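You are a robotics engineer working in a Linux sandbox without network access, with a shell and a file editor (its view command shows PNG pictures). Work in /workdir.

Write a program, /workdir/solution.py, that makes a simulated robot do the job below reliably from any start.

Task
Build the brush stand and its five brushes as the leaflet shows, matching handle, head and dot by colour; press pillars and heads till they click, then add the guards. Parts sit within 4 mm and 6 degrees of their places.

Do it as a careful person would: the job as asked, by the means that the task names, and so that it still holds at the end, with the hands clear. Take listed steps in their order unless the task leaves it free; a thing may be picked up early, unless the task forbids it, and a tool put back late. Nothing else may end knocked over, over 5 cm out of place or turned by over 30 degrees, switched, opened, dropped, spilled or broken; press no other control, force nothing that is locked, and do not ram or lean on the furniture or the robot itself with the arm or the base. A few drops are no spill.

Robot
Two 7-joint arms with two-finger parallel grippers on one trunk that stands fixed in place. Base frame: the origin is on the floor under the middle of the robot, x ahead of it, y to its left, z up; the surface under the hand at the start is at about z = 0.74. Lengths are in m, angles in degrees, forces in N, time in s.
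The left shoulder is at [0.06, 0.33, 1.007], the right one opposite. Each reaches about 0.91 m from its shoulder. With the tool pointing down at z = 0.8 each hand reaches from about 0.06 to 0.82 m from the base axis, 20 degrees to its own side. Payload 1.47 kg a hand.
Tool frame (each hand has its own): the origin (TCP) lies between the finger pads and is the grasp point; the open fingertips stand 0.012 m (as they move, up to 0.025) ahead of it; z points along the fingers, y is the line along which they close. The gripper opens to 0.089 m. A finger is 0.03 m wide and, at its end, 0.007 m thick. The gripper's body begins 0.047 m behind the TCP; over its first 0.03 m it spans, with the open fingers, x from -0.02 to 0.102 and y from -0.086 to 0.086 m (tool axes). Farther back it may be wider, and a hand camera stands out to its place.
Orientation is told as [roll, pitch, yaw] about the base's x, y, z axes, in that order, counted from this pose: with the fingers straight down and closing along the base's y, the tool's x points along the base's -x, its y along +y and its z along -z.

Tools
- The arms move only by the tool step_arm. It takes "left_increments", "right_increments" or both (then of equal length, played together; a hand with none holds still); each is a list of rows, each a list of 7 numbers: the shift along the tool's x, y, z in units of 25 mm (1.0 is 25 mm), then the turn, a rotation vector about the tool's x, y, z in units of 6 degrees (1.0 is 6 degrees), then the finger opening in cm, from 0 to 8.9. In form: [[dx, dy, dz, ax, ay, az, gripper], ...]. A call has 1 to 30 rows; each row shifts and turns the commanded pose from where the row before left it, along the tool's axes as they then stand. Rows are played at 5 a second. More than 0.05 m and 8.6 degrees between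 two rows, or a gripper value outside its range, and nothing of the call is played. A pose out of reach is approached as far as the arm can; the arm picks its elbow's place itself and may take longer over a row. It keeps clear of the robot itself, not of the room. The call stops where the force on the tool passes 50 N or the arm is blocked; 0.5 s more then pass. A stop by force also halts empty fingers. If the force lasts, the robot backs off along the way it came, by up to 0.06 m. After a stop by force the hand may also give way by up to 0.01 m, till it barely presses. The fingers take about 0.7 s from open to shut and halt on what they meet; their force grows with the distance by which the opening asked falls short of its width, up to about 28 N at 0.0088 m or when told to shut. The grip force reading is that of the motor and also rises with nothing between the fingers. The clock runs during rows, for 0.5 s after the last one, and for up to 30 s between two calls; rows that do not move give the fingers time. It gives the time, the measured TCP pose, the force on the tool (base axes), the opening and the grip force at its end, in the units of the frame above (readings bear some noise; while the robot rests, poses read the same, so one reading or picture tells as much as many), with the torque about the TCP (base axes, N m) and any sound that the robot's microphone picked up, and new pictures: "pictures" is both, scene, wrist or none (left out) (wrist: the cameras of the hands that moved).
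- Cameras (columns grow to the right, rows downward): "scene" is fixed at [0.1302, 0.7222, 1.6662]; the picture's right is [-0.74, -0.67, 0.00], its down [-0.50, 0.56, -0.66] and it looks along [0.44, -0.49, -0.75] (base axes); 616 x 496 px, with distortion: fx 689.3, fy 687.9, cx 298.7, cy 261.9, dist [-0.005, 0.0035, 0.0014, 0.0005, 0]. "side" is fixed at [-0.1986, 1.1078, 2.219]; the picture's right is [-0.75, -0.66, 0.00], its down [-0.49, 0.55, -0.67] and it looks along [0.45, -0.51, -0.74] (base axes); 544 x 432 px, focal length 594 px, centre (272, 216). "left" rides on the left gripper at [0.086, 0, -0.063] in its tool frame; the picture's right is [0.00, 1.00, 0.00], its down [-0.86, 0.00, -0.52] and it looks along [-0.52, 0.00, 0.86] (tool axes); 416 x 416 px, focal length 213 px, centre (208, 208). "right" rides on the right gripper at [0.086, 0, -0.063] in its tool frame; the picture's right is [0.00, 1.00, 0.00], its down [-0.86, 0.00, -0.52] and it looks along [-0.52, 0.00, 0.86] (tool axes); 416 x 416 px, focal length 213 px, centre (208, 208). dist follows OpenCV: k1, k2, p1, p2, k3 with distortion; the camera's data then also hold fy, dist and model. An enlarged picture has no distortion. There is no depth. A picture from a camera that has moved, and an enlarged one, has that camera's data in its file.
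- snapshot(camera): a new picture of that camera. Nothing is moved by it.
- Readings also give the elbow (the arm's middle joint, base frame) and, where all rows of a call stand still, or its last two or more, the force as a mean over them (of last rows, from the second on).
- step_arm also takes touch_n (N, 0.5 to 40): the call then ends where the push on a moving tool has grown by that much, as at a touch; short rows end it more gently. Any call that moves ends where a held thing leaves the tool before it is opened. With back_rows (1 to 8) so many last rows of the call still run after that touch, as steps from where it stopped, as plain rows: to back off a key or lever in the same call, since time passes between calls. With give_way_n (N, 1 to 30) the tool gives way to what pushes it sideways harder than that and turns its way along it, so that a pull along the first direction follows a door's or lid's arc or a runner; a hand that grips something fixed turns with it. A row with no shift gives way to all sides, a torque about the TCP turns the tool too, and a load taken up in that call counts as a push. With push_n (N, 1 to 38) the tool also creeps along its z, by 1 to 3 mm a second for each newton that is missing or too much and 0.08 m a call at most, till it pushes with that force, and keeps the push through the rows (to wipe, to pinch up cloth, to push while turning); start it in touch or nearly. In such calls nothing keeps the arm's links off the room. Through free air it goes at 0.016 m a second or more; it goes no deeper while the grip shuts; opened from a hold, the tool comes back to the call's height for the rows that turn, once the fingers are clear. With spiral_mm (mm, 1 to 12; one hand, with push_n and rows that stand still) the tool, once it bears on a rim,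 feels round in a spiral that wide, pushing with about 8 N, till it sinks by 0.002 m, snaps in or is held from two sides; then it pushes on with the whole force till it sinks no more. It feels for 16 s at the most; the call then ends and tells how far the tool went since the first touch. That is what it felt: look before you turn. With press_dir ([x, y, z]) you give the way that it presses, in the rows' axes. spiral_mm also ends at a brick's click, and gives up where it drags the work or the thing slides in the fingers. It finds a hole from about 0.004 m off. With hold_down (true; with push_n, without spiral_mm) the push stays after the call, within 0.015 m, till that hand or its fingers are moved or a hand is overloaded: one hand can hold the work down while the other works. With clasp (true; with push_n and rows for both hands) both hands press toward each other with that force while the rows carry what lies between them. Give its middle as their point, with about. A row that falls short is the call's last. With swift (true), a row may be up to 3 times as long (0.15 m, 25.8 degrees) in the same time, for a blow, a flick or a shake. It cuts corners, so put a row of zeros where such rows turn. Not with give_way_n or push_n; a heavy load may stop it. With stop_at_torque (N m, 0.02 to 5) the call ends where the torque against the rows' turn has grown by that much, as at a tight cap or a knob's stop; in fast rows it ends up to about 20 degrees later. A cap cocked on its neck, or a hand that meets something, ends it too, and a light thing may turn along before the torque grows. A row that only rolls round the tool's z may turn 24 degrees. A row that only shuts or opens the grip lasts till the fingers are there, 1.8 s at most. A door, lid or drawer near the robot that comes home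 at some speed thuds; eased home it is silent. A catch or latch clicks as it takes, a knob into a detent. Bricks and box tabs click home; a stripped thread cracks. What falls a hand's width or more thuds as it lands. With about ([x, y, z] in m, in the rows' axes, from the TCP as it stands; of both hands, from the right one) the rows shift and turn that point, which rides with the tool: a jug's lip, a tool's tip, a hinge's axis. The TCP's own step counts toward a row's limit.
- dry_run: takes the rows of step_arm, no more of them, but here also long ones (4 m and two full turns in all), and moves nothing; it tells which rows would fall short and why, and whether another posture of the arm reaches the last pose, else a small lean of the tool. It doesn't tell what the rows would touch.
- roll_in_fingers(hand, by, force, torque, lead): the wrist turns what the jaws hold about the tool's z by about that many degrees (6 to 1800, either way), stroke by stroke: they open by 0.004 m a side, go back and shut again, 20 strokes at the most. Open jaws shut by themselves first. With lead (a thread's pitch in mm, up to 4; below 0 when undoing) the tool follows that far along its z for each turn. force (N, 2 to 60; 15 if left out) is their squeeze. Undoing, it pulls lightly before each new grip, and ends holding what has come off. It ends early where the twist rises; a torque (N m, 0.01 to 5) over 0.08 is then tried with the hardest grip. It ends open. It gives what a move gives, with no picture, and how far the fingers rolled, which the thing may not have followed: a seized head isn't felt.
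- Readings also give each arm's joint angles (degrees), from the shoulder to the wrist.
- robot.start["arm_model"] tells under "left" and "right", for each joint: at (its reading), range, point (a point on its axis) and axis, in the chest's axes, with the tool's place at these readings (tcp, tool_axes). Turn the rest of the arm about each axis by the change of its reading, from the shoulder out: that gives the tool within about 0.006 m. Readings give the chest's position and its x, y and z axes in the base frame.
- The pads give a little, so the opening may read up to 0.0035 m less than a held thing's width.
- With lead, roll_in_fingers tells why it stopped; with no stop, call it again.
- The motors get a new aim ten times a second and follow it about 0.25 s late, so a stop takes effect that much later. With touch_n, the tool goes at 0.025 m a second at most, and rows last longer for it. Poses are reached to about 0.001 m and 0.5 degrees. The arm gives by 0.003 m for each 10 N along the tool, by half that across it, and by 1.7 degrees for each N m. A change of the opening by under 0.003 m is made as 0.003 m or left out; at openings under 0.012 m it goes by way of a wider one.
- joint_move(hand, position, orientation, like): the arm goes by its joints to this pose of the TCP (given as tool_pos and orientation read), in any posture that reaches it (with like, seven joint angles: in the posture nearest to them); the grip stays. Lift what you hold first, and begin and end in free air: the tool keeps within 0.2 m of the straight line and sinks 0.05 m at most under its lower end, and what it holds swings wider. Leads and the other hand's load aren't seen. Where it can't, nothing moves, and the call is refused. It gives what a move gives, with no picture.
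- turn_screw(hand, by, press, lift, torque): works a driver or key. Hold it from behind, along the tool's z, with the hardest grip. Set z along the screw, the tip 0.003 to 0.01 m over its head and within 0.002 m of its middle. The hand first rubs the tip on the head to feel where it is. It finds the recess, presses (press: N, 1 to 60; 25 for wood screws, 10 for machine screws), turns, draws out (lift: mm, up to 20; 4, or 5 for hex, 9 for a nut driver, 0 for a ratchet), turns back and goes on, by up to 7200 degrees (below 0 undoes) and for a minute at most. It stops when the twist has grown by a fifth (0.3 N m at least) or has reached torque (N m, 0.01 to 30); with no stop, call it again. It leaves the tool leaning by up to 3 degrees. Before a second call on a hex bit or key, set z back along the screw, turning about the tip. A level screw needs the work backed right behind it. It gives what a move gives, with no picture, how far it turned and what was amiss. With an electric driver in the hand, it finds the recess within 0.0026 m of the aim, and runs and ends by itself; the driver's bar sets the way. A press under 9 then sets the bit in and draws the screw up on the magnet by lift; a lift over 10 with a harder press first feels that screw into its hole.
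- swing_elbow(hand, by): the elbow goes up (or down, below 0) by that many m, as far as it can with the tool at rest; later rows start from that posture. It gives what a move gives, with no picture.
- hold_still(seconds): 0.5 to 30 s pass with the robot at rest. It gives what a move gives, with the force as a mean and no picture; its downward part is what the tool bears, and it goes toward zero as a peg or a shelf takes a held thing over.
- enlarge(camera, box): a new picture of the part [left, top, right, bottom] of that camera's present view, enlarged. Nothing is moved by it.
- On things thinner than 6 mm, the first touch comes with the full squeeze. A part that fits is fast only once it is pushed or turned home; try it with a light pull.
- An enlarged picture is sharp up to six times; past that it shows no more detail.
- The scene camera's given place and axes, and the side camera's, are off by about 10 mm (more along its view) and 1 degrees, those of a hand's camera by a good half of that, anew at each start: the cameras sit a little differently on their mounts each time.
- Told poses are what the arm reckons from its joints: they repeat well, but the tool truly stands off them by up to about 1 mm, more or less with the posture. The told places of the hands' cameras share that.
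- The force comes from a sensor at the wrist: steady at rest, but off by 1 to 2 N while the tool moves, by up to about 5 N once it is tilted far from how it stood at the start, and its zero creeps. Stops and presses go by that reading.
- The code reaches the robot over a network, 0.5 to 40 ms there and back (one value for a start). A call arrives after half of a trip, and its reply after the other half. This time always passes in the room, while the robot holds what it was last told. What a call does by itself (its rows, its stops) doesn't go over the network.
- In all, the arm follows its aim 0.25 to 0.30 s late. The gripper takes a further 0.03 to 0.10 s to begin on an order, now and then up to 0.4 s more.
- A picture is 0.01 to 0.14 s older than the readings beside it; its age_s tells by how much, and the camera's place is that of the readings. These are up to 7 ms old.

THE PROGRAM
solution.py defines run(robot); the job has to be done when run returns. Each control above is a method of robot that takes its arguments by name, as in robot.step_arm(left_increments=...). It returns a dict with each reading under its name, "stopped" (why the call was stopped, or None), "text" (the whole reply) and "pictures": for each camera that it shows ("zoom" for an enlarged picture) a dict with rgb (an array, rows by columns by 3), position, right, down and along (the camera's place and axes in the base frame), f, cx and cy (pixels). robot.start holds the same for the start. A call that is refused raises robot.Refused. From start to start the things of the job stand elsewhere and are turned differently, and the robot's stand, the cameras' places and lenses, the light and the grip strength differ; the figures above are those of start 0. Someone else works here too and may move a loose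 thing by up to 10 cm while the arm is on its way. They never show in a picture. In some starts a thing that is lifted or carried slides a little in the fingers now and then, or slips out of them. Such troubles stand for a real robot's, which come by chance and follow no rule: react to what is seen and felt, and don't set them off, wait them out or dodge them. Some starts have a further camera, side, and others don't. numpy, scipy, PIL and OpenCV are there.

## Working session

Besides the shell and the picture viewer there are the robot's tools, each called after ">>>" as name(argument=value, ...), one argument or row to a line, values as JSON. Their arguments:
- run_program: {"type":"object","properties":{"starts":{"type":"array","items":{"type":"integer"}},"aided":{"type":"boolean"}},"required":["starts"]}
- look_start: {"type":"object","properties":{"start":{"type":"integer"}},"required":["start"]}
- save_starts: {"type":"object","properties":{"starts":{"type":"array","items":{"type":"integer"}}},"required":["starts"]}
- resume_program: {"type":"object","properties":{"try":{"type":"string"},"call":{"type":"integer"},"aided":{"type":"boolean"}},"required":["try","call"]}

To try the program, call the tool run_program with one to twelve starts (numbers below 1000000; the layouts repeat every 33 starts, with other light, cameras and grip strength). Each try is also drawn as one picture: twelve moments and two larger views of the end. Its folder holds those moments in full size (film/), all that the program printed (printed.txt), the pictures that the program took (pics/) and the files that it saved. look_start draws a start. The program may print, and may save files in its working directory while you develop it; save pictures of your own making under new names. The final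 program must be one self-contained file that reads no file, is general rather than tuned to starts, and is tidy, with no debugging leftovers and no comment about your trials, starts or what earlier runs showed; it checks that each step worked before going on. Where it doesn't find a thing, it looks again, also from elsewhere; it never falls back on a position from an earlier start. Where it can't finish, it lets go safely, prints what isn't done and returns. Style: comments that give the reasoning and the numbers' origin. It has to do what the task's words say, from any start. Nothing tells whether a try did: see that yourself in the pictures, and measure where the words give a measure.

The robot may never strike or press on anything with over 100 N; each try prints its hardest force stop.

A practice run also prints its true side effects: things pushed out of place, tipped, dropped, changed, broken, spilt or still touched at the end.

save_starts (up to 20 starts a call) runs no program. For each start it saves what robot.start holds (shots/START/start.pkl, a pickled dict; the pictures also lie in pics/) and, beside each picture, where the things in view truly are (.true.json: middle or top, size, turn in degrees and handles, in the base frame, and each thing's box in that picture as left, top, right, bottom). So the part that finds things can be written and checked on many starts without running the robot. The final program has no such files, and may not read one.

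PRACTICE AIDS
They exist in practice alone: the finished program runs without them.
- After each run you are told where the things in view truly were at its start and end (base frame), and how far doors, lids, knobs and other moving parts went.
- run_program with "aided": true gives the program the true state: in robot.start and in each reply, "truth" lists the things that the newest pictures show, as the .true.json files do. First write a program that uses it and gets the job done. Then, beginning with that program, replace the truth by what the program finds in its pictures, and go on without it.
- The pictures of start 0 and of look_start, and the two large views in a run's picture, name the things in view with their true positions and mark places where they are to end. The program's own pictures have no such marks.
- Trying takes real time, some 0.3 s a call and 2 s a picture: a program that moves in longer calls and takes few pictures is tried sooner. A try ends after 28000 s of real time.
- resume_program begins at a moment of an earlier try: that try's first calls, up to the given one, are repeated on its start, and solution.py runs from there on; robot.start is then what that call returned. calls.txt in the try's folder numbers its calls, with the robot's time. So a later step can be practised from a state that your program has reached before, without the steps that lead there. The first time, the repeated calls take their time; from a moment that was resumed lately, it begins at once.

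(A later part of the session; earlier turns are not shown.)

>>> run_program(
  starts=[0,1,3,4,6,11,12,14,15,19,27,31],
  aided=true,
)

```text
start 0: the program ran to its end; ended at 507 s after 487 calls; force stops 0; side effects: none; picture: runs/013_start0/film.png
truly, at the start (base frame, m): brush stand base middle [0.683, 0.119, 0.752], turned -17.0 degrees; holder plate middle [0.727, 0.418, 0.756], turned -96.0 degrees; pink brush handle middle [0.579, 0.433, 0.788], turned -96.0 degrees; clear brush guard middle [0.669, -0.042, 0.764], turned -87.0 degrees; teal brush handle middle [0.569, 0.33, 0.788], turned -96.0 degrees; clear brush guard middle [0.672, -0.094, 0.764], turned -87.0 degrees; yellow brush handle middle [0.59, 0.537, 0.788], turned -96.0 degrees; clear brush guard middle [0.675, -0.146, 0.764], turned -87.0 degrees; purple brush handle middle [0.574, 0.382, 0.788], turned -96.0 degrees; clear brush guard middle [0.678, -0.198, 0.764], turned -87.0 degrees; orange brush handle middle [0.585, 0.485, 0.788], turned -96.0 degrees; clear brush guard middle [0.681, -0.25, 0.764], turned -87.0 degrees; stand pillar middle [0.655, 0.466, 0.766], turned -96.0 degrees; stand pillar middle [0.647, 0.386, 0.766], turned -96.0 degrees; pink blending brush head middle [0.588, -0.203, 0.767], turned -87.0 degrees; teal flat top brush head middle [0.579, -0.047, 0.762], turned -87.0 degrees
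truly, at the end (base frame, m): brush stand base middle [0.6, 0.119, 0.752], turned -50.0 degrees; holder plate middle [0.6, 0.119, 0.795], turned -50.0 degrees; pink brush handle middle [0.553, 0.177, 0.792], turned -127.0 degrees; clear brush guard middle [0.6, 0.119, 0.858], turned -122.0 degrees; teal brush handle middle [0.576, 0.147, 0.792], turned 158.0 degrees; clear brush guard middle [0.575, 0.148, 0.858], turned -14.0 degrees; yellow brush handle middle [0.599, 0.119, 0.792], turned -139.0 degrees; clear brush guard middle [0.625, 0.091, 0.858], turned -117.0 degrees; purple brush handle middle [0.624, 0.091, 0.792], turned -124.0 degrees; clear brush guard middle [0.552, 0.177, 0.857], turned -8.0 degrees; orange brush handle middle [0.647, 0.063, 0.792], turned -138.0 degrees; clear brush guard middle [0.648, 0.063, 0.857], turned -105.0 degrees; stand pillar middle [0.536, 0.196, 0.779], turned -123.0 degrees; stand pillar middle [0.664, 0.042, 0.779], turned -126.0 degrees; pink blending brush head middle [0.553, 0.177, 0.851], turned -12.0 degrees; teal flat top brush head middle [0.576, 0.147, 0.846], turned -110.0 degrees

start 1: the program ran to its end; ended at 504 s after 471 calls; force stops 0; side effects: none; picture: runs/013_start1/film.png
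truly, at the start (base frame, m): brush stand base middle [0.695, 0.099, 0.752], turned 21.0 degrees; holder plate middle [0.723, 0.406, 0.756], turned -91.0 degrees; pink brush handle middle [0.575, 0.409, 0.788], turned -91.0 degrees; clear brush guard middle [0.684, -0.087, 0.764], turned -92.0 degrees; teal brush handle middle [0.573, 0.305, 0.788], turned -91.0 degrees; clear brush guard middle [0.682, -0.139, 0.764], turned -92.0 degrees; yellow brush handle middle [0.577, 0.513, 0.788], turned -91.0 degrees; clear brush guard middle [0.68, -0.191, 0.764], turned -92.0 degrees; purple brush handle middle [0.574, 0.357, 0.788], turned -91.0 degrees; clear brush guard middle [0.678, -0.243, 0.764], turned -92.0 degrees; orange brush handle middle [0.576, 0.461, 0.788], turned -91.0 degrees; clear brush guard middle [0.676, -0.295, 0.764], turned -92.0 degrees; stand pillar middle [0.648, 0.447, 0.766], turned -91.0 degrees; stand pillar middle [0.646, 0.367, 0.766], turned -91.0 degrees; pink blending brush head middle [0.588, -0.24, 0.767], turned -92.0 degrees; teal flat top brush head middle [0.594, -0.084, 0.762], turned -92.0 degrees
truly, at the end (base frame, m): brush stand base middle [0.599, 0.084, 0.752], turned -50.0 degrees; holder plate middle [0.599, 0.084, 0.795], turned -50.0 degrees; pink brush handle middle [0.552, 0.141, 0.792], turned -123.0 degrees; clear brush guard middle [0.575, 0.112, 0.857], turned -23.0 degrees; teal brush handle middle [0.576, 0.112, 0.792], turned -112.0 degrees; clear brush guard middle [0.598, 0.084, 0.858], turned -122.0 degrees; yellow brush handle middle [0.599, 0.084, 0.792], turned -136.0 degrees; clear brush guard middle [0.552, 0.141, 0.857], turned -11.0 degrees; purple brush handle middle [0.623, 0.055,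 0.792], turned -119.0 degrees; clear brush guard middle [0.622, 0.056, 0.857], turned -111.0 degrees; orange brush handle middle [0.648, 0.027, 0.792], turned -132.0 degrees; clear brush guard middle [0.646, 0.028, 0.858], turned -109.0 degrees; stand pillar middle [0.535, 0.16, 0.779], turned -122.0 degrees; stand pillar middle [0.664, 0.007, 0.779], turned -124.0 degrees; pink blending brush head middle [0.552, 0.141, 0.851], turned -10.0 degrees; teal flat top brush head middle [0.576, 0.112, 0.846], turned -26.0 degrees

start 3: the program ran to its end; ended at 479 s after 464 calls; force stops 0; side effects: none; picture: runs/013_start3/film.png
truly, at the start (base frame, m): brush stand base middle [0.649, 0.159, 0.752], turned -20.0 degrees; holder plate middle [0.762, 0.441, 0.756], turned -93.0 degrees; pink brush handle middle [0.614, 0.448, 0.788], turned -93.0 degrees; clear brush guard middle [0.746, -0.054, 0.764], turned -103.0 degrees; teal brush handle middle [0.609, 0.344, 0.788], turned -93.0 degrees; clear brush guard middle [0.735, -0.105, 0.764], turned -103.0 degrees; yellow brush handle middle [0.619, 0.552, 0.788], turned -93.0 degrees; clear brush guard middle [0.723, -0.156, 0.764], turned -103.0 degrees; purple brush handle middle [0.612, 0.396, 0.788], turned -93.0 degrees; clear brush guard middle [0.711, -0.206, 0.764], turned -103.0 degrees; orange brush handle middle [0.617, 0.5, 0.788], turned -93.0 degrees; clear brush guard middle [0.7, -0.257, 0.764], turned -103.0 degrees; stand pillar middle [0.688, 0.484, 0.766], turned -93.0 degrees; stand pillar middle [0.684, 0.404, 0.766], turned -93.0 degrees; pink blending brush head middle [0.624, -0.186, 0.767], turned -103.0 degrees; teal flat top brush head middle [0.659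, -0.034, 0.762], turned -103.0 degrees
truly, at the end (base frame, m): brush stand base middle [0.629, 0.128, 0.752], turned -50.0 degrees; holder plate middle [0.629, 0.128, 0.795], turned -50.0 degrees; pink brush handle middle [0.581, 0.185, 0.792], turned -120.0 degrees; clear brush guard middle [0.629, 0.127, 0.857], turned -136.0 degrees; teal brush handle middle [0.605, 0.157, 0.792], turned -115.0 degrees; clear brush guard middle [0.604, 0.156, 0.858], turned -29.0 degrees; yellow brush handle middle [0.628, 0.128, 0.792], turned -131.0 degrees; clear brush guard middle [0.653, 0.1, 0.858], turned -132.0 degrees; purple brush handle middle [0.653, 0.099, 0.792], turned -124.0 degrees; clear brush guard middle [0.581, 0.184, 0.857], turned -19.0 degrees; orange brush handle middle [0.676, 0.071, 0.792], turned -132.0 degrees; clear brush guard middle [0.676, 0.072, 0.858], turned -121.0 degrees; stand pillar middle [0.564, 0.204, 0.779], turned -119.0 degrees; stand pillar middle [0.693, 0.051, 0.779], turned -123.0 degrees; pink blending brush head middle [0.581, 0.185, 0.851], turned -23.0 degrees; teal flat top brush head middle [0.605, 0.157, 0.846], turned -41.0 degrees

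start 4: the program ran to its end; ended at 498 s after 467 calls; force stops 0; side effects: none; picture: runs/013_start4/film.png
truly, at the start (base frame, m): brush stand base middle [0.718, -0.021, 0.752], turned -39.0 degrees; holder plate middle [0.83, 0.286, 0.756], turned -92.0 degrees; pink brush handle middle [0.682, 0.292, 0.788], turned -92.0 degrees; clear brush guard middle [0.76, -0.237, 0.764], turned -84.0 degrees; teal brush handle middle [0.678, 0.188, 0.788], turned -92.0 degrees; clear brush guard middle [0.766, -0.289, 0.764], turned -84.0 degrees; yellow brush handle middle [0.687, 0.396, 0.788], turned -92.0 degrees; clear brush guard middle [0.771, -0.34, 0.764], turned -84.0 degrees; purple brush handle middle [0.68, 0.24, 0.788], turned -92.0 degrees; clear brush guard middle [0.777, -0.392, 0.764], turned -84.0 degrees; orange brush handle middle [0.685, 0.344, 0.788], turned -92.0 degrees; clear brush guard middle [0.782, -0.444, 0.764], turned -84.0 degrees; stand pillar middle [0.756, 0.329, 0.766], turned -92.0 degrees; stand pillar middle [0.753, 0.249, 0.766], turned -92.0 degrees; pink blending brush head middle [0.687, -0.402, 0.767], turned -84.0 degrees; teal flat top brush head middle [0.671, -0.247, 0.762], turned -84.0 degrees
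truly, at the end (base frame, m): brush stand base middle [0.658, -0.08, 0.752], turned -38.0 degrees; holder plate middle [0.608, -0.132, 0.743], turned -34.0 degrees; pink brush handle middle [0.6, -0.034, 0.792], turned -132.0 degrees; clear brush guard middle [0.6, -0.034, 0.858], turned -92.0 degrees; teal brush handle middle [0.629, -0.057, 0.792], turned -121.0 degrees; clear brush guard middle [0.628, -0.057, 0.857], turned -87.0 degrees; yellow brush handle middle [0.659, -0.08, 0.792], turned -141.0 degrees; clear brush guard middle [0.658, -0.08, 0.858], turned -85.0 degrees; purple brush handle middle [0.688, -0.103, 0.792], turned -127.0 degrees; clear brush guard middle [0.687, -0.103, 0.857], turned -79.0 degrees; orange brush handle middle [0.716, -0.125, 0.792], turned -134.0 degrees; clear brush guard middle [0.716, -0.126, 0.857], turned -78.0 degrees; stand pillar middle [0.579, -0.018, 0.779], turned -127.0 degrees; stand pillar middle [0.737, -0.141, 0.779], turned -119.0 degrees; pink blending brush head middle [0.6, -0.034, 0.851], turned -78.0 degrees; teal flat top brush head middle [0.629, -0.057, 0.846], turned -91.0 degrees
lost plate

start 6: the program ran to its end; ended at 528 s after 470 calls; force stops 0; side effects: none; picture: runs/013_start6/film.png
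truly, at the start (base frame, m): brush stand base middle [0.675, -0.105, 0.752], turned 164.0 degrees; holder plate middle [0.811, 0.232, 0.756], turned -82.0 degrees; pink brush handle middle [0.664, 0.211, 0.788], turned -82.0 degrees; clear brush guard middle [0.721, -0.28, 0.764], turned -85.0 degrees; teal brush handle middle [0.68, 0.108, 0.788], turned -82.0 degrees; clear brush guard middle [0.726, -0.332, 0.764], turned -85.0 degrees; yellow brush handle middle [0.649, 0.314, 0.788], turned -82.0 degrees; clear brush guard middle [0.731, -0.384, 0.764], turned -85.0 degrees; purple brush handle middle [0.672, 0.159, 0.788], turned -82.0 degrees; clear brush guard middle [0.736, -0.435, 0.764], turned -85.0 degrees; orange brush handle middle [0.657, 0.262, 0.788], turned -82.0 degrees; clear brush guard middle [0.74, -0.487, 0.764], turned -85.0 degrees; stand pillar middle [0.73, 0.261, 0.766], turned -82.0 degrees; stand pillar middle [0.741, 0.182, 0.766], turned -82.0 degrees; pink blending brush head middle [0.646, -0.444, 0.767], turned -85.0 degrees; teal flat top brush head middle [0.631, -0.288, 0.762], turned -85.0 degrees
truly, at the end (base frame, m): brush stand base middle [0.64, -0.064, 0.752], turned -120.0 degrees; holder plate middle [0.64, -0.064, 0.795], turned -120.0 degrees; pink brush handle middle [0.677, 0.0, 0.792], turned -98.0 degrees; clear brush guard middle [0.602, -0.128, 0.857], turned -69.0 degrees; teal brush handle middle [0.658, -0.032, 0.792], turned -93.0 degrees; clear brush guard middle [0.621, -0.096, 0.858], turned -62.0 degrees; yellow brush handle middle [0.64, -0.064, 0.792], turned -126.0 degrees; clear brush guard middle [0.64, -0.063, 0.857], turned -54.0 degrees; purple brush handle middle [0.622, -0.096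, 0.792], turned -103.0 degrees; clear brush guard middle [0.659, -0.031, 0.857], turned -49.0 degrees; orange brush handle middle [0.603, -0.129, 0.792], turned -115.0 degrees; clear brush guard middle [0.677, -0.001, 0.857], turned -43.0 degrees; stand pillar middle [0.689, 0.023, 0.779], turned -103.0 degrees; stand pillar middle [0.59, -0.151, 0.779], turned -111.0 degrees; pink blending brush head middle [0.677, 0.0, 0.851], turned -47.0 degrees; teal flat top brush head middle [0.658, -0.032, 0.846], turned -62.0 degrees

start 11: the program ran to its end; ended at 500 s after 470 calls; force stops 0; side effects: none; picture: runs/013_start11/film.png
truly, at the start (base frame, m): brush stand base middle [0.739, -0.004, 0.752], turned 147.0 degrees; holder plate middle [0.782, 0.264, 0.756], turned -102.0 degrees; pink brush handle middle [0.638, 0.295, 0.788], turned -102.0 degrees; clear brush guard middle [0.71, -0.173, 0.764], turned -93.0 degrees; teal brush handle middle [0.616, 0.193, 0.788], turned -102.0 degrees; clear brush guard middle [0.707, -0.225, 0.764], turned -93.0 degrees; yellow brush handle middle [0.66, 0.397, 0.788], turned -102.0 degrees; clear brush guard middle [0.704, -0.277, 0.764], turned -93.0 degrees; purple brush handle middle [0.627, 0.244, 0.788], turned -102.0 degrees; clear brush guard middle [0.701, -0.329, 0.764], turned -93.0 degrees; orange brush handle middle [0.649, 0.346, 0.788], turned -102.0 degrees; clear brush guard middle [0.699, -0.38, 0.764], turned -93.0 degrees; stand pillar middle [0.716, 0.319, 0.766], turned -102.0 degrees; stand pillar middle [0.7, 0.241, 0.766], turned -102.0 degrees; pink blending brush head middle [0.612, -0.324, 0.767], turned -93.0 degrees; teal flat top brush head middle [0.62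, -0.168, 0.762], turned -93.0 degrees
truly, at the end (base frame, m): brush stand base middle [0.569, 0.018, 0.752], turned 91.0 degrees; holder plate middle [0.569, 0.018, 0.795], turned -89.0 degrees; pink brush handle middle [0.57, -0.056, 0.792], turned -136.0 degrees; clear brush guard middle [0.571, -0.056, 0.858], turned -54.0 degrees; teal brush handle middle [0.57, -0.018, 0.792], turned -122.0 degrees; clear brush guard middle [0.569, -0.019, 0.857], turned -51.0 degrees; yellow brush handle middle [0.569, 0.019, 0.792], turned -140.0 degrees; clear brush guard middle [0.568, 0.018, 0.857], turned -44.0 degrees; purple brush handle middle [0.569, 0.055, 0.792], turned -123.0 degrees; clear brush guard middle [0.568, 0.056, 0.857], turned -41.0 degrees; orange brush handle middle [0.568, 0.093, 0.792], turned -130.0 degrees; clear brush guard middle [0.568, 0.092, 0.858], turned -34.0 degrees; stand pillar middle [0.57, -0.082, 0.779], turned -140.0 degrees; stand pillar middle [0.568, 0.118, 0.779], turned -124.0 degrees; pink blending brush head middle [0.57, -0.056, 0.851], turned -41.0 degrees; teal flat top brush head middle [0.57, -0.018, 0.846], turned -57.0 degrees

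start 12: the program ran to its end; ended at 538 s after 480 calls; force stops 0; side effects: none; picture: runs/013_start12/film.png
truly, at the start (base frame, m): brush stand base middle [0.72, 0.084, 0.752], turned 29.0 degrees; holder plate middle [0.809, 0.412, 0.756], turned -81.0 degrees; pink brush handle middle [0.663, 0.388, 0.788], turned -81.0 degrees; clear brush guard middle [0.747, -0.113, 0.764], turned -98.0 degrees; teal brush handle middle [0.68, 0.285, 0.788], turned -81.0 degrees; clear brush guard middle [0.739, -0.164, 0.764], turned -98.0 degrees; yellow brush handle middle [0.646, 0.491, 0.788], turned -81.0 degrees; clear brush guard middle [0.731, -0.215, 0.764], turned -98.0 degrees; purple brush handle middle [0.671, 0.337, 0.788], turned -81.0 degrees; clear brush guard middle [0.724, -0.267, 0.764], turned -98.0 degrees; orange brush handle middle [0.655, 0.439, 0.788], turned -81.0 degrees; clear brush guard middle [0.716, -0.318, 0.764], turned -98.0 degrees; stand pillar middle [0.728, 0.439, 0.766], turned -81.0 degrees; stand pillar middle [0.741, 0.36, 0.766], turned -81.0 degrees; pink blending brush head middle [0.635, -0.254, 0.767], turned -98.0 degrees; teal flat top brush head middle [0.657, -0.099, 0.762], turned -98.0 degrees
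truly, at the end (base frame, m): brush stand base middle [0.599, 0.074, 0.752], turned 90.0 degrees; holder plate middle [0.599, 0.074, 0.795], turned -90.0 degrees; pink brush handle middle [0.599, 0.001, 0.792], turned -117.0 degrees; clear brush guard middle [0.599, 0.0, 0.857], turned -64.0 degrees; teal brush handle middle [0.599, 0.038, 0.792], turned -105.0 degrees; clear brush guard middle [0.599, 0.037, 0.857], turned -57.0 degrees; yellow brush handle middle [0.599, 0.074, 0.792], turned -121.0 degrees; clear brush guard middle [0.599, 0.074, 0.857], turned -56.0 degrees; purple brush handle middle [0.599, 0.111, 0.792], turned -105.0 degrees; clear brush guard middle [0.599, 0.111, 0.857], turned -50.0 degrees; orange brush handle middle [0.599, 0.148, 0.792], turned -109.0 degrees; clear brush guard middle [0.599, 0.148, 0.858], turned -52.0 degrees; stand pillar middle [0.599, -0.026, 0.779], turned -135.0 degrees; stand pillar middle [0.598, 0.174, 0.779], turned -98.0 degrees; pink blending brush head middle [0.599, 0.0, 0.851], turned -55.0 degrees; teal flat top brush head middle [0.599, 0.038, 0.846], turned -66.0 degrees

start 14: the program ran to its end; ended at 493 s after 466 calls; force stops 0; side effects: none; picture: runs/013_start14/film.png
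truly, at the start (base frame, m): brush stand base middle [0.649, 0.136, 0.752], turned -8.0 degrees; holder plate middle [0.678, 0.477, 0.756], turned -74.0 degrees; pink brush handle middle [0.535, 0.436, 0.788], turned -74.0 degrees; clear brush guard middle [0.612, -0.086, 0.764], turned -80.0 degrees; teal brush handle middle [0.564, 0.336, 0.788], turned -74.0 degrees; clear brush guard middle [0.621, -0.137, 0.764], turned -80.0 degrees; yellow brush handle middle [0.507, 0.536, 0.788], turned -74.0 degrees; clear brush guard middle [0.629, -0.188, 0.764], turned -80.0 degrees; purple brush handle middle [0.55, 0.386, 0.788], turned -74.0 degrees; clear brush guard middle [0.638, -0.24, 0.764], turned -80.0 degrees; orange brush handle middle [0.521, 0.486, 0.788], turned -74.0 degrees; clear brush guard middle [0.647, -0.291, 0.764], turned -80.0 degrees; stand pillar middle [0.594, 0.494, 0.766], turned -74.0 degrees; stand pillar middle [0.616, 0.417, 0.766], turned -74.0 degrees; pink blending brush head middle [0.549, -0.255, 0.767], turned -80.0 degrees; teal flat top brush head middle [0.523, -0.101, 0.762], turned -80.0 degrees
truly, at the end (base frame, m): brush stand base middle [0.49, 0.065, 0.752], turned -80.0 degrees; holder plate middle [0.49, 0.065, 0.795], turned -80.0 degrees; pink brush handle middle [0.478, 0.138, 0.792], turned -111.0 degrees; clear brush guard middle [0.503, -0.007, 0.857], turned -43.0 degrees; teal brush handle middle [0.484, 0.101, 0.792], turned -102.0 degrees; clear brush guard middle [0.497, 0.029, 0.857], turned -35.0 degrees; yellow brush handle middle [0.49, 0.066, 0.792], turned -127.0 degrees; clear brush guard middle [0.489, 0.065, 0.857], turned -32.0 degrees; purple brush handle middle [0.497, 0.028, 0.792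], turned -117.0 degrees; clear brush guard middle [0.483, 0.101, 0.858], turned -29.0 degrees; orange brush handle middle [0.502, -0.008, 0.792], turned -131.0 degrees; clear brush guard middle [0.477, 0.138, 0.857], turned -20.0 degrees; stand pillar middle [0.473, 0.164, 0.779], turned -113.0 degrees; stand pillar middle [0.507, -0.033, 0.779], turned -122.0 degrees; pink blending brush head middle [0.478, 0.138, 0.851], turned -26.0 degrees; teal flat top brush head middle [0.484, 0.102, 0.846], turned -45.0 degrees

start 15: the program ran to its end; ended at 511 s after 477 calls; force stops 0; side effects: none; picture: runs/013_start15/film.png
truly, at the start (base frame, m): brush stand base middle [0.762, 0.061, 0.752], turned 162.0 degrees; holder plate middle [0.845, 0.338, 0.756], turned -100.0 degrees; pink brush handle middle [0.699, 0.363, 0.788], turned -100.0 degrees; clear brush guard middle [0.739, -0.109, 0.764], turned -80.0 degrees; teal brush handle middle [0.681, 0.261, 0.788], turned -100.0 degrees; clear brush guard middle [0.748, -0.16, 0.764], turned -80.0 degrees; yellow brush handle middle [0.717, 0.466, 0.788], turned -100.0 degrees; clear brush guard middle [0.757, -0.211, 0.764], turned -80.0 degrees; purple brush handle middle [0.69, 0.312, 0.788], turned -100.0 degrees; clear brush guard middle [0.767, -0.263, 0.764], turned -80.0 degrees; orange brush handle middle [0.708, 0.414, 0.788], turned -100.0 degrees; clear brush guard middle [0.776, -0.314, 0.764], turned -80.0 degrees; stand pillar middle [0.777, 0.39, 0.766], turned -100.0 degrees; stand pillar middle [0.763, 0.311, 0.766], turned -100.0 degrees; pink blending brush head middle [0.678, -0.279, 0.767], turned -80.0 degrees; teal flat top brush head middle [0.65,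 -0.125, 0.762], turned -80.0 degrees
truly, at the end (base frame, m): brush stand base middle [0.63, 0.05, 0.752], turned 90.0 degrees; holder plate middle [0.63, 0.05, 0.795], turned -90.0 degrees; pink brush handle middle [0.63, -0.024, 0.792], turned -134.0 degrees; clear brush guard middle [0.629, -0.024, 0.857], turned -45.0 degrees; teal brush handle middle [0.63, 0.013, 0.792], turned -123.0 degrees; clear brush guard middle [0.63, 0.014, 0.857], turned -42.0 degrees; yellow brush handle middle [0.629, 0.05, 0.792], turned -137.0 degrees; clear brush guard middle [0.63, 0.049, 0.857], turned -36.0 degrees; purple brush handle middle [0.629, 0.087, 0.792], turned -121.0 degrees; clear brush guard middle [0.63, 0.087, 0.857], turned -33.0 degrees; orange brush handle middle [0.629, 0.123, 0.792], turned -127.0 degrees; clear brush guard middle [0.63, 0.124, 0.858], turned -28.0 degrees; stand pillar middle [0.63, -0.05, 0.779], turned -138.0 degrees; stand pillar middle [0.629, 0.15, 0.779], turned -117.0 degrees; pink blending brush head middle [0.63, -0.024, 0.851], turned -30.0 degrees; teal flat top brush head middle [0.63, 0.013, 0.846], turned -49.0 degrees

start 19: the program ran to its end; ended at 458 s after 461 calls; force stops 1, the hardest at 55 N; side effects: br pink on the floor; br yellow on the floor; picture: runs/013_start19/film.png
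truly, at the start (base frame, m): brush stand base middle [0.759, -0.065, 0.752], turned -10.0 degrees; holder plate middle [0.817, 0.166, 0.756], turned -97.0 degrees; pink brush handle middle [0.67, 0.183, 0.788], turned -97.0 degrees; clear brush guard middle [0.741, -0.277, 0.764], turned -91.0 degrees; teal brush handle middle [0.659, 0.08, 0.788], turned -97.0 degrees; clear brush guard middle [0.74, -0.329, 0.764], turned -91.0 degrees; yellow brush handle middle [0.682, 0.287, 0.788], turned -97.0 degrees; clear brush guard middle [0.74, -0.381, 0.764], turned -91.0 degrees; purple brush handle middle [0.664, 0.132, 0.788], turned -97.0 degrees; clear brush guard middle [0.739, -0.433, 0.764], turned -91.0 degrees; orange brush handle middle [0.676, 0.235, 0.788], turned -97.0 degrees; clear brush guard middle [0.739, -0.485, 0.764], turned -91.0 degrees; stand pillar middle [0.747, 0.215, 0.766], turned -97.0 degrees; stand pillar middle [0.737, 0.135, 0.766], turned -97.0 degrees; pink blending brush head middle [0.649, -0.432, 0.767], turned -91.0 degrees; teal flat top brush head middle [0.651, -0.276, 0.762], turned -91.0 degrees
truly, at the end (base frame, m): brush stand base middle [0.63, -0.085, 0.752], turned -100.0 degrees; holder plate middle [0.724, 0.054, 0.755], turned -74.0 degrees; pink brush handle middle [0.253, -0.088, 0.007], turned 73.0 degrees; clear brush guard middle [0.616, -0.158, 0.785], turned -56.0 degrees; teal brush handle middle [0.6, 0.036, 0.746], turned -83.0 degrees; clear brush guard middle [0.623, -0.122, 0.785], turned -52.0 degrees; yellow brush handle middle [0.25, 0.043, 0.007], turned 159.0 degrees; clear brush guard middle [0.63, -0.083, 0.785], turned -41.0 degrees; purple brush handle middle [0.589, 0.063, 0.758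], turned 175.0 degrees; clear brush guard middle [0.635, -0.047, 0.776], turned -36.0 degrees; orange brush handle middle [0.569, 0.011, 0.746], turned -89.0 degrees; clear brush guard middle [0.642, -0.011, 0.785], turned -29.0 degrees; stand pillar middle [0.656, 0.048, 0.764], turned -121.0 degrees; stand pillar middle [0.687, 0.019, 0.76], turned -96.0 degrees; pink blending brush head middle [0.643, -0.012, 0.779], turned -23.0 degrees; teal flat top brush head middle [0.772, -0.042, 0.75], turned 50.0 degrees

start 27: the program ran to its end; ended at 501 s after 473 calls; force stops 0; side effects: none; picture: runs/013_start27/film.png
truly, at the start (base frame, m): brush stand base middle [0.753, 0.004, 0.752], turned -30.0 degrees; holder plate middle [0.819, 0.247, 0.756], turned -97.0 degrees; pink brush handle middle [0.672, 0.265, 0.788], turned -97.0 degrees; clear brush guard middle [0.77, -0.227, 0.764], turned -96.0 degrees; teal brush handle middle [0.659, 0.162, 0.788], turned -97.0 degrees; clear brush guard middle [0.764, -0.279, 0.764], turned -96.0 degrees; yellow brush handle middle [0.685, 0.369, 0.788], turned -97.0 degrees; clear brush guard middle [0.758, -0.33, 0.764], turned -96.0 degrees; purple brush handle middle [0.665, 0.214, 0.788], turned -97.0 degrees; clear brush guard middle [0.752, -0.382, 0.764], turned -96.0 degrees; orange brush handle middle [0.678, 0.317, 0.788], turned -97.0 degrees; clear brush guard middle [0.746, -0.434, 0.764], turned -96.0 degrees; stand pillar middle [0.748, 0.296, 0.766], turned -97.0 degrees; stand pillar middle [0.738, 0.217, 0.766], turned -97.0 degrees; pink blending brush head middle [0.663, -0.372, 0.767], turned -96.0 degrees; teal flat top brush head middle [0.68, -0.217, 0.762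], turned -96.0 degrees
truly, at the end (base frame, m): brush stand base middle [0.619, -0.005, 0.752], turned -90.0 degrees; holder plate middle [0.619, -0.005, 0.795], turned -90.0 degrees; pink brush handle middle [0.619, 0.069, 0.792], turned -117.0 degrees; clear brush guard middle [0.619, -0.08, 0.857], turned -50.0 degrees; teal brush handle middle [0.619, 0.031, 0.792], turned -110.0 degrees; clear brush guard middle [0.619, -0.043, 0.857], turned -49.0 degrees; yellow brush handle middle [0.619, -0.005, 0.792], turned -131.0 degrees; clear brush guard middle [0.619, -0.006, 0.857], turned -46.0 degrees; purple brush handle middle [0.62, -0.042, 0.792], turned -117.0 degrees; clear brush guard middle [0.62, 0.031, 0.857], turned -40.0 degrees; orange brush handle middle [0.619, -0.079, 0.792], turned -134.0 degrees; clear brush guard middle [0.62, 0.069, 0.857], turned -37.0 degrees; stand pillar middle [0.619, 0.095, 0.779], turned -120.0 degrees; stand pillar middle [0.62, -0.105, 0.779], turned -123.0 degrees; pink blending brush head middle [0.619, 0.069, 0.851], turned -42.0 degrees; teal flat top brush head middle [0.619, 0.032, 0.846], turned -53.0 degrees

start 31: the program ran to its end; ended at 516 s after 471 calls; force stops 0; side effects: none; picture: runs/013_start31/film.png
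truly, at the start (base frame, m): brush stand base middle [0.709, 0.104, 0.752], turned 143.0 degrees; holder plate middle [0.816, 0.412, 0.756], turned -86.0 degrees; pink brush handle middle [0.668, 0.401, 0.788], turned -86.0 degrees; clear brush guard middle [0.761, -0.066, 0.764], turned -90.0 degrees; teal brush handle middle [0.676, 0.297, 0.788], turned -86.0 degrees; clear brush guard middle [0.762, -0.118, 0.764], turned -90.0 degrees; yellow brush handle middle [0.661, 0.504, 0.788], turned -86.0 degrees; clear brush guard middle [0.762, -0.17, 0.764], turned -90.0 degrees; purple brush handle middle [0.672, 0.349, 0.788], turned -86.0 degrees; clear brush guard middle [0.763, -0.222, 0.764], turned -90.0 degrees; orange brush handle middle [0.665, 0.452, 0.788], turned -86.0 degrees; clear brush guard middle [0.763, -0.274, 0.764], turned -90.0 degrees; stand pillar middle [0.737, 0.446, 0.766], turned -86.0 degrees; stand pillar middle [0.743, 0.366, 0.766], turned -86.0 degrees; pink blending brush head middle [0.673, -0.223, 0.767], turned -90.0 degrees; teal flat top brush head middle [0.671, -0.067, 0.762], turned -90.0 degrees
truly, at the end (base frame, m): brush stand base middle [0.631, 0.106, 0.752], turned 90.0 degrees; holder plate middle [0.631, 0.106, 0.795], turned -89.0 degrees; pink brush handle middle [0.631, 0.032, 0.792], turned -122.0 degrees; clear brush guard middle [0.631, 0.033, 0.857], turned -58.0 degrees; teal brush handle middle [0.631, 0.069, 0.792], turned -106.0 degrees; clear brush guard middle [0.631, 0.068, 0.857], turned -52.0 degrees; yellow brush handle middle [0.631, 0.106, 0.792], turned -120.0 degrees; clear brush guard middle [0.632, 0.106, 0.858], turned -54.0 degrees; purple brush handle middle [0.631, 0.143,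 0.792], turned -105.0 degrees; clear brush guard middle [0.631, 0.143, 0.858], turned -44.0 degrees; orange brush handle middle [0.63, 0.18, 0.792], turned -114.0 degrees; clear brush guard middle [0.631, 0.181, 0.858], turned -45.0 degrees; stand pillar middle [0.631, 0.006, 0.779], turned -126.0 degrees; stand pillar middle [0.63, 0.206, 0.779], turned -99.0 degrees; pink blending brush head middle [0.631, 0.032, 0.851], turned -49.0 degrees; teal flat top brush head middle [0.632, 0.069, 0.846], turned -57.0 degrees
```

```bash
cd /workdir; grep -E "^(SLID|SLIPPED|MOVED|BASEMOVED|MISS)" runs/013_*/log.txt | cut -c1-250; for s in 0 1 3 4 6 11 12 14 15 19 27 31; do echo $s $(grep -E "^TOUCH" runs/013_start$s/log.txt | awk '{printf "%s %.4f ",$2,$3}') D $(grep -E "^DEPTH" runs/013_start$s/log.txt | awk '{printf "%s ",$3}') S $(grep -E "^SNAP" runs/013_start$s/log.txt | awk '{printf "%s%s ",substr($3,1,1),$4}'); done; sed -n '/^BASE /,/^TOUCH/p' runs/013_start4/log.txt | cut -c1-260; sed -n '/^PLATE/,/^PART/p' runs/013_start4/log.txt | cut -c1-400
```

```text
runs/013_start0/log.txt:SLID h1
runs/013_start0/log.txt:SLID e1
runs/013_start1/log.txt:SLID h2
runs/013_start1/log.txt:SLID e1
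runs/013_start11/log.txt:SLID p0
runs/013_start11/log.txt:SLID e1
runs/013_start12/log.txt:SLID e1
runs/013_start14/log.txt:SLID e1
runs/013_start15/log.txt:SLID h3
runs/013_start15/log.txt:SLID e0
runs/013_start15/log.txt:SLID e1
runs/013_start19/log.txt:SLID h3
runs/013_start19/log.txt:SLID e1
runs/013_start27/log.txt:SLID e1
runs/013_start27/log.txt:SLID e0
runs/013_start27/log.txt:SLID g4
runs/013_start3/log.txt:SLID e1
runs/013_start31/log.txt:SLID h4
runs/013_start31/log.txt:SLID h2
runs/013_start31/log.txt:SLID h1
runs/013_start31/log.txt:SLID h0
runs/013_start31/log.txt:SLID e1
runs/013_start4/log.txt:SLIPPED plate
runs/013_start4/log.txt:MOVED h0 {'name': 'pink brush handle', 'centre': [0.662, 0.292, 0.788], 'size': [0.013, 0.013, 0.088], 'yaw': -101.0, 'tilt': 0, 'foot_top_z': [0.744, 0.832]}
runs/013_start4/log.txt:MOVED h1 {'name': 'teal brush handle', 'centre': [0.658, 0.188, 0.788], 'size': [0.013, 0.013, 0.088], 'yaw': -99.0, 'tilt': 0, 'foot_top_z': [0.744, 0.832]}
runs/013_start4/log.txt:MOVED h2 {'name': 'yellow brush handle', 'centre': [0.666, 0.396, 0.788], 'size': [0.013, 0.013, 0.088], 'yaw': -100.0, 'tilt': 0, 'foot_top_z': [0.744, 0.832]}
runs/013_start4/log.txt:MOVED h3 {'name': 'purple brush handle', 'centre': [0.661, 0.24, 0.788], 'size': [0.013, 0.013, 0.088], 'yaw': -101.0, 'tilt': 0, 'foot_top_z': [0.744, 0.832]}
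runs/013_start4/log.txt:MOVED h4 {'name': 'orange brush handle', 'centre': [0.664, 0.344, 0.788], 'size': [0.013, 0.013, 0.088], 'yaw': -98.0, 'tilt': 0, 'foot_top_z': [0.744, 0.832]}
runs/013_start4/log.txt:SLID e1
runs/013_start6/log.txt:SLID h2
runs/013_start6/log.txt:SLID e1
runs/013_start6/log.txt:SLID e0
0 left 0.0239 D 1.5 1.5 0.4 -0.1 -1.8 0.0 -0.2 0.0 7.2 2.3 7.6 7.7 7.6 -0.5 -0.5 -0.4 -0.5 -0.6 S T-0.4 T-1.5 T-0.6 T-7.1 T-1.9 T0.3 T-0.9
1 left 0.0242 right 0.0242 D 6.6 1.2 -0.3 -0.3 -0.1 -0.4 0.2 0.2 2.7 7.2 6.6 7.0 6.5 -0.5 -0.9 -0.8 -0.4 -0.5 S T-0.3 T-0.0 T-6.1 T-1.6 T0.4 T-1.0 T0.2
3 left 0.0245 D 1.3 1.4 -0.2 -0.2 0.1 -0.2 0.1 -0.2 7.1 2.5 7.7 7.5 6.3 -0.7 -0.5 0.4 -0.7 -0.3 S T-0.4 T0.1 T-0.2 T-6.0 T-1.8 T-0.6 T0.1
4 right 0.0246 D 1.3 1.2 -0.2 -0.1 -0.2 0.0 0.1 7.8 2.9 7.4 6.8 6.6 -0.7 -0.8 -1.5 -0.5 -0.5 S T-3.0 T-4.1 T-0.1 T-6.2 T-0.7 T1.3 T0.2
6 right 0.0247 left 0.0242 D 1.3 1.5 6.7 0.2 -0.0 16.1 0.1 -0.2 6.7 6.9 6.9 2.3 7.5 -0.8 -0.4 -1.0 -0.7 -0.6 S T-4.6 T0.2 T-0.0 T-0.5 T-0.8 T-5.6 T-1.3
11 right 0.0242 left 0.0243 D 0.1 6.4 0.2 -0.1 0.2 0.1 -0.2 0.0 6.1 1.4 7.5 6.3 6.8 -1.9 -0.6 -0.6 -0.4 0.0 S T-2.4 T-9.0 T0.2 T-5.6 T-1.1 T0.0 T0.7
12 left 0.0244 right 0.0244 D 1.1 1.0 0.1 -0.2 -0.2 0.1 0.1 -0.2 7.1 2.1 10.0 8.1 6.8 -0.5 -0.8 -0.9 -0.8 -0.7 S T-0.3 T-0.8 T-1.2 T-5.7 T0.6 T-1.5 T-0.0
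14 left 0.0255 right 0.0232 D 0.9 1.5 1.3 -0.1 -0.3 0.1 0.1 0.4 7.5 6.7 6.5 2.1 7.2 -0.5 -0.6 -0.4 -0.8 -0.8 S T-0.1 T-0.2 T-0.9 T-0.8 T0.6 T-3.9 T-0.6
15 left 0.0246 right 0.0244 D 6.2 6.7 -0.2 -0.1 2.7 -0.3 -0.1 0.1 8.7 3.0 8.1 6.9 6.1 -0.5 -0.5 -1.2 -0.7 -0.7 S T-0.5 T0.0 T0.2 T-7.0 T-2.0 T-0.7 T0.3
19 right 0.1234 D 90.9 94.8 59.7 103.3 101.2 100.0 101.0 101.8 -3.0 -3.2 -2.6 -2.7 -2.6 -3.0 -3.2 -3.3 -3.4 -3.2 S F77.5 F81.1 F-16.6 F-17.1 F-16.8 F-18.7 F-16.9
27 left 0.0243 right 0.0240 D 7.7 1.4 0.1 -0.1 -0.1 0.1 0.1 -0.2 7.4 6.7 6.8 1.6 6.3 -0.8 -0.6 -0.5 -0.3 -1.1 S T-1.6 T-5.7 T-0.9 T0.5 T-1.2 T-4.9 T-1.1
31 left 0.0241 right 0.0245 D 1.2 6.6 6.5 6.7 -0.1 5.8 0.8 -0.0 6.5 1.9 6.7 7.5 6.2 -0.8 -0.7 -1.0 -0.6 -0.2 S T-1.4 T-0.6 T0.3 T-6.4 T0.3 T-1.4 T-0.2
BASE [ 0.718 -0.021  0.756] -39.0 -> [0.64  0.009 0.756] 90 right -39.0 10
move r 49.1 [0.7153, -0.0192, 0.8158] [0.1, 9.9, 140.9] F [-0.5, 0.1, -0.6] w 0.0889 0.0  
LOOK base_hover 16
move r 50.2 [0.672, -0.0609, 0.7974] [-0.3, 10.2, 141.0] F [-0.1, -0.1, -0.1] w 0.0889 0.2  
move r 52.1 [0.673, -0.0607, 0.7704] [0.4, 9.9, 141.1] F [0.2, 0.0, 0.4] w 0.0889 0.4 stopped in row 4 (right hand): the force on the tool changed by as much as was asked; the commanded pose now lies on the row's line, as far along as the tool got 
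grip r 53.5 [0.6758, -0.0612, 0.7827] [-0.5, 10.1, 140.7] F [-4.0, -2.9, 15.7] w 0.0 22.0  
LOOK base_grip 16
move r 54.3 [0.6739, -0.0611, 0.7829] [-0.1, 10.4, 141.1] F [4.8, -0.6, 7.9] w 0.0 21.9  
move r 55.5 [0.6652, -0.0463, 0.7828] [0.6, 10.2, 128.8] F [0.0, 0.6, -0.1] w 0.0 14.4 stopped in row 3 (right hand): the held thing left the tool; the commanded pose is now the measured one 
LOOK base_over 16
move r 57.8 [0.655, -0.0195, 0.7759] [0.1, 10.0, 110.2] F [0.3, 0.9, -0.2] w 0.0 15.3 stopped in row 8 (right hand): the force on the tool changed by as much as was asked; the commanded pose now lies on the row's line, as far along as the tool got 
grip r 59.9 [0.6552, -0.021, 0.7769] [0.2, 10.0, 110.2] F [0.2, -0.1, -0.2] w 0.0842 0.0  
move r 61.5 [0.6399, 0.0129, 0.8876] [-0.3, 10.2, 90.0] F [-0.1, -0.1, 0.5] w 0.0842 0.1  
LOOK base_done 16
move r 64.1 [0.6686, -0.0665, 0.7954] [-0.2, -0.1, 141.9] F [0.2, -0.2, 0.2] w 0.0 22.3  
move r 66.2 [0.6693, -0.0657, 0.7806] [-0.1, -0.1, 141.8] F [0.2, 0.3, -0.2] w 0.0 22.0 stopped in row 8 (right hand): the force on the tool changed by as much as was asked; the commanded pose now lies on the row's line, as far along as the tool got 
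TOUCH right 0.024599999999999955
PLATE [0.83  0.286 0.756] -92.0 -38.0 22
move l 129.0 [0.8235, 0.2857, 0.8436] [-22.2, 0.1, 87.7] F [-0.1, 0.4, 0.3] w 0.0497 0.1  
LOOK pl_hover 16
move l 130.1 [0.8222, 0.2865, 0.7939] [-22.1, 0.1, 88.3] F [0.1, 0.6, 0.0] w 0.0436 0.1  
move l 131.7 [0.8231, 0.2861, 0.7759] [-22.0, 0.1, 88.2] F [0.3, 0.5, 0.5] w 0.0436 0.1 stopped in row 4 (left hand): the force on the tool changed by as much as was asked; the commanded pose now lies on the row's line, as far along as the tool got 
grip l 132.9 [0.8272, 0.2857, 0.7864] [-23.4, 0.1, 87.7] F [2.8, 0.6, 8.5] w 0.0101 27.7  
LOOK pl_grip 16
move l 134.3 [0.8204, 0.2863, 0.8636] [-20.6, -0.2, 88.1] F [0.1, 0.2, -0.2] w 0.0065 27.1  
move l 137.3 [0.6405, -0.0932, 0.8724] [-21.9, -0.4, 138.8] F [0.3, 0.8, -0.3] w 0.0065 27.6  ['left hand out of reach, approached as far as the arm can: row 12 (row 12: the arm is stretched; short by 0.027 m and 3.0 degrees)']
SLIPPED plate
LOOK pl_slip 16
[{'name': 'holder plate', 'centre': [0.649, -0.082, 0.841], 'size': [0.222, 0.032, 0.006], 'yaw': -41.0, 'tilt': 63, 'foot_top_z': [0.824, 0.859]}]
PART h0 pink brush handle [0.682 0.292 0.744] [ 0.5996872  -0.03444105  0.748     ] tilt 0 az -34.03044824057769
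```

```bash
cd /workdir; sed -n '/^BASE /,/^PLATE/p' runs/013_start19/log.txt | cut -c1-220 | head -60
```

```text
BASE [ 0.759 -0.065  0.756] -10.0 -> [ 0.63  -0.085  0.756] 80 right -10.0 10
move r 49.6 [0.7562, -0.0657, 0.8145] [0.3, 10.1, 170.0] F [-0.2, 0.4, 0.9] w 0.0888 0.0  
LOOK base_hover 16
move r 50.6 [0.7555, -0.0639, 0.7972] [-0.1, 10.0, 170.0] F [-0.1, 0.7, -0.1] w 0.0888 0.0  
move r 52.4 [0.7555, -0.0645, 0.7657] [-0.2, 9.9, 170.0] F [-0.1, 0.1, 0.2] w 0.0888 0.1  
grip r 54.0 [0.7551, -0.0642, 0.766] [0.2, 9.9, 170.2] F [-0.1, 1.8, 0.3] w 0.06 27.7  
LOOK base_grip 16
move r 55.7 [0.7568, -0.0642, 0.7885] [0.2, 9.9, 170.1] F [-0.2, -0.2, -6.0] w 0.06 28.0  
move r 59.4 [0.6303, -0.0814, 0.7842] [0.2, 9.6, 80.0] F [0.1, 0.2, -6.1] w 0.06 27.5  
LOOK base_over 16
move r 61.2 [0.631, -0.0814, 0.7659] [-0.2, 10.1, 79.9] F [-0.3, 0.3, -1.8] w 0.06 28.1  
grip r 62.5 [0.631, -0.0814, 0.7662] [-0.2, 10.0, 79.9] F [0.1, 0.4, 0.2] w 0.0848 0.2  
move r 63.9 [0.63, -0.0817, 0.8849] [-0.2, 10.1, 79.9] F [0.3, 0.5, 0.2] w 0.0848 0.0  
LOOK base_done 16
move r 66.8 [0.638, -0.0842, 0.8805] [-5.2, 5.7, -1.1] F [0.4, -0.3, -0.2] w 0.0 22.9  ['right hand out of reach, approached as far as the arm can: row 11 (row 11: joint 7 at its end (1 is at the shoulder); short by 0.00
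move r 73.4 [0.6377, -0.0834, 0.8794] [-5.1, 5.8, -2.0] F [-0.2, 0.3, -0.1] w 0.0 22.6  
move r 74.1 [0.6377, -0.0834, 0.8794] [-5.1, 5.8, -2.0] F [-0.2, 0.3, 0.0] w 0.0 23.0  ['right hand out of reach, approached as far as the arm can: row 1 (row 1: joint 7 at its end (1 is at the shoulder); short by 0.003 
TOUCH right 0.12339999999999995
move r 74.9 [0.6377, -0.0833, 0.8794] [-5.1, 5.8, -2.0] F [-0.1, 0.3, -0.1] w 0.0 22.3  ['right hand out of reach, approached as far as the arm can: row 1 (row 1: joint 7 at its end (1 is at the shoulder); short by 0.001
move r 75.7 [0.6366, -0.0847, 0.8794] [-5.1, 5.8, -2.1] F [-0.1, 0.4, 0.2] w 0.0 22.6  ['right hand out of reach, approached as far as the arm can: row 1 (row 1: joint 7 at its end (1 is at the shoulder); short by 0.02 m
move l 76.4 [0.4506, 0.4994, 1.0299] [-0.1, -0.3, 179.8] F [-0.3, 0.3, 0.1] w 0.0888 0.1  
PART p0 pillar [0.747 0.215 0.744] [0.64736482 0.01348078 0.756     ] tilt 0 az -28.319344900518093
move l 80.3 [0.7488, 0.2145, 0.8312] [0.0, 0.1, 170.9] F [-0.1, -0.1, 0.1] w 0.0319 0.1  
LOOK p0_hover 16
move l 81.3 [0.7465, 0.2155, 0.828] [0.0, 0.1, 170.4] F [0.1, 0.2, 0.0] w 0.0319 0.1  
move l 83.4 [0.747, 0.2151, 0.7889] [0.0, 0.1, 170.4] F [0.3, 0.0, 0.1] w 0.0319 0.1  
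move l 84.2 [0.747, 0.2151, 0.7857] [0.0, 0.1, 170.4] F [-0.1, 0.1, -0.2] w 0.0319 0.1  
grip l 85.1 [0.7469, 0.215, 0.7855] [0.0, 0.1, 170.4] F [0.0, 0.0, 0.0] w 0.0161 28.3  
LOOK p0_grip 16
HOLD [ 2.61683263e-05 -1.66768747e-05  4.15001089e-02] {'name': 'stand pillar', 'centre': [0.747, 0.215, 0.767], 'size': [0.016, 0.016, 0.045], 'yaw': -96.0, 'tilt': 0, 'foot_top_z': [0.744, 0.789]}
move l 86.8 [0.7469, 0.2153, 0.8097] [0.1, -0.3, 170.4] F [0.0, 0.2, -0.3] w 0.0161 27.8  
move l 88.1 [0.7465, 0.2151, 0.8906] [0.1, -0.1, 170.4] F [0.0, 0.1, -0.1] w 0.0161 27.9  
move l 90.5 [0.6534, 0.0245, 0.8908] [0.1, 0.2, 153.0] F [0.4, 2.1, -1.1] w 0.0161 27.7  ['left hand out of reach, approached as far as the arm can: row 6 (row 6: the arm would meet the other arm; short by 0.012 m and 1.
LOOK p0_stand 16
LOOK p0_target 16
LOOK p0_over 16
INHAND p0 [ 0.1 -0.8 -0.2] {'name': 'stand pillar', 'centre': [0.654, 0.025, 0.872], 'size': [0.016, 0.016, 0.045], 'yaw': -114.0, 'tilt': 0, 'foot_top_z': [0.849, 0.894]}
move l 91.8 [0.6536, 0.0246, 0.8904] [0.2, 0.4, 152.9] F [-0.1, 2.1, 0.3] w 0.0161 28.4  ['left hand out of reach, approached as far as the arm can: row 1 (row 1: the arm would meet the other arm; short by 0.026 m and 0.
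move l 92.6 [0.6538, 0.0247, 0.89] [0.2, 0.4, 152.9] F [-0.2, 2.2, 0.3] w 0.0161 28.4  ['left hand out of reach, approached as far as the arm can: row 1 (row 1: the arm would meet the other arm; short by 0.027 m and 0.0 
move l 93.3 [0.6538, 0.0247, 0.89] [0.2, 0.4, 152.9] F [-0.4, 2.5, 0.2] w 0.0161 28.1  ['left hand out of reach, approached as far as the arm can: row 1 (row 1: the arm would meet the other arm; short by 0.027 m and 0.0 
move l 94.1 [0.6538, 0.0247, 0.89] [0.2, 0.4, 152.9] F [-0.5, 2.7, 0.5] w 0.0161 27.8  ['left hand out of reach, approached as far as the arm can: row 1 (row 1: the arm would meet the other arm; short by 0.027 m and 0.0 
move l 95.1 [0.6542, 0.0238, 0.8884] [0.3, 0.4, 152.9] F [0.5, 1.2, -0.5] w 0.0161 27.6 stopped in row 2 (left hand): the force on the tool changed by as much as was asked; the commanded pose now lies on the row's line, 
DEPTH p0 90.9
move l 95.9 [0.6531, 0.0241, 0.8865] [0.1, 0.2, 152.9] F [0.0, 1.7, 0.6] w 0.0161 27.9  
move l 97.4 [0.6536, 0.0244, 0.8839] [0.1, 0.3, 152.9] F [0.3, 0.5, -0.3] w 0.0161 27.5  
move l 98.1 [0.6536, 0.024, 0.8816] [0.1, 0.3, 152.9] F [-0.1, 0.5, 0.1] w 0.0161 27.9  
move l 99.0 [0.6538, 0.0241, 0.878] [0.1, 0.3, 152.9] F [0.0, 0.6, -0.2] w 0.0161 28.1  
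move l 99.8 [0.6527, 0.0247, 0.8749] [0.5, 0.5, 152.9] F [0.0, -0.1, -0.4] w 0.0161 27.6  
move l 100.5 [0.6534, 0.0247, 0.8718] [0.5, 0.5, 152.9] F [0.0, 0.4, -0.1] w 0.0161 27.9  
move l 101.3 [0.6539, 0.024, 0.875] [0.1, 0.3, 152.9] F [0.2, 0.2, -0.2] w 0.0161 27.9  
SNAP p0 False 77.5
grip l 102.2 [0.6538, 0.024, 0.8749] [0.1, 0.3, 152.9] F [-0.1, 0.4, -0.1] w 0.0223 0.0  
move l 103.0 [0.6548, 0.0236, 0.8496] [-0.1, -0.1, 151.9] F [0.5, 0.2, 1.3] w 0.0228 0.0  
LOOK p0_done 16
DONE p0 [0.6474 0.0135 0.756 ] {'name': 'stand pillar', 'centre': [0.654, 0.025, 0.778], 'size': [0.016, 0.016, 0.045], 'yaw': -107.0, 'tilt': 0, 'foot_top_z': [0.756, 0.801]}
PART p1 pillar [0.737 0.135 0.744] [ 0.61263518 -0.18348078  0.756     ] tilt 12 az -42.89668803824936
move l 105.3 [0.732, 0.1372, 0.8268] [0.0, 11.8, 163.8] F [-0.1, 0.3, -0.4] w 0.0316 0.1  
LOOK p1_hover 16
move l 106.2 [0.7312, 0.1362, 0.8298] [-0.1, 12.3, 163.7] F [-0.1, 0.4, -0.1] w 0.0316 0.0  
move l 108.4 [0.7325, 0.1366, 0.7902] [0.0, 11.8, 163.8] F [-0.2, 0.4, 0.1] w 0.0316 0.2  
```

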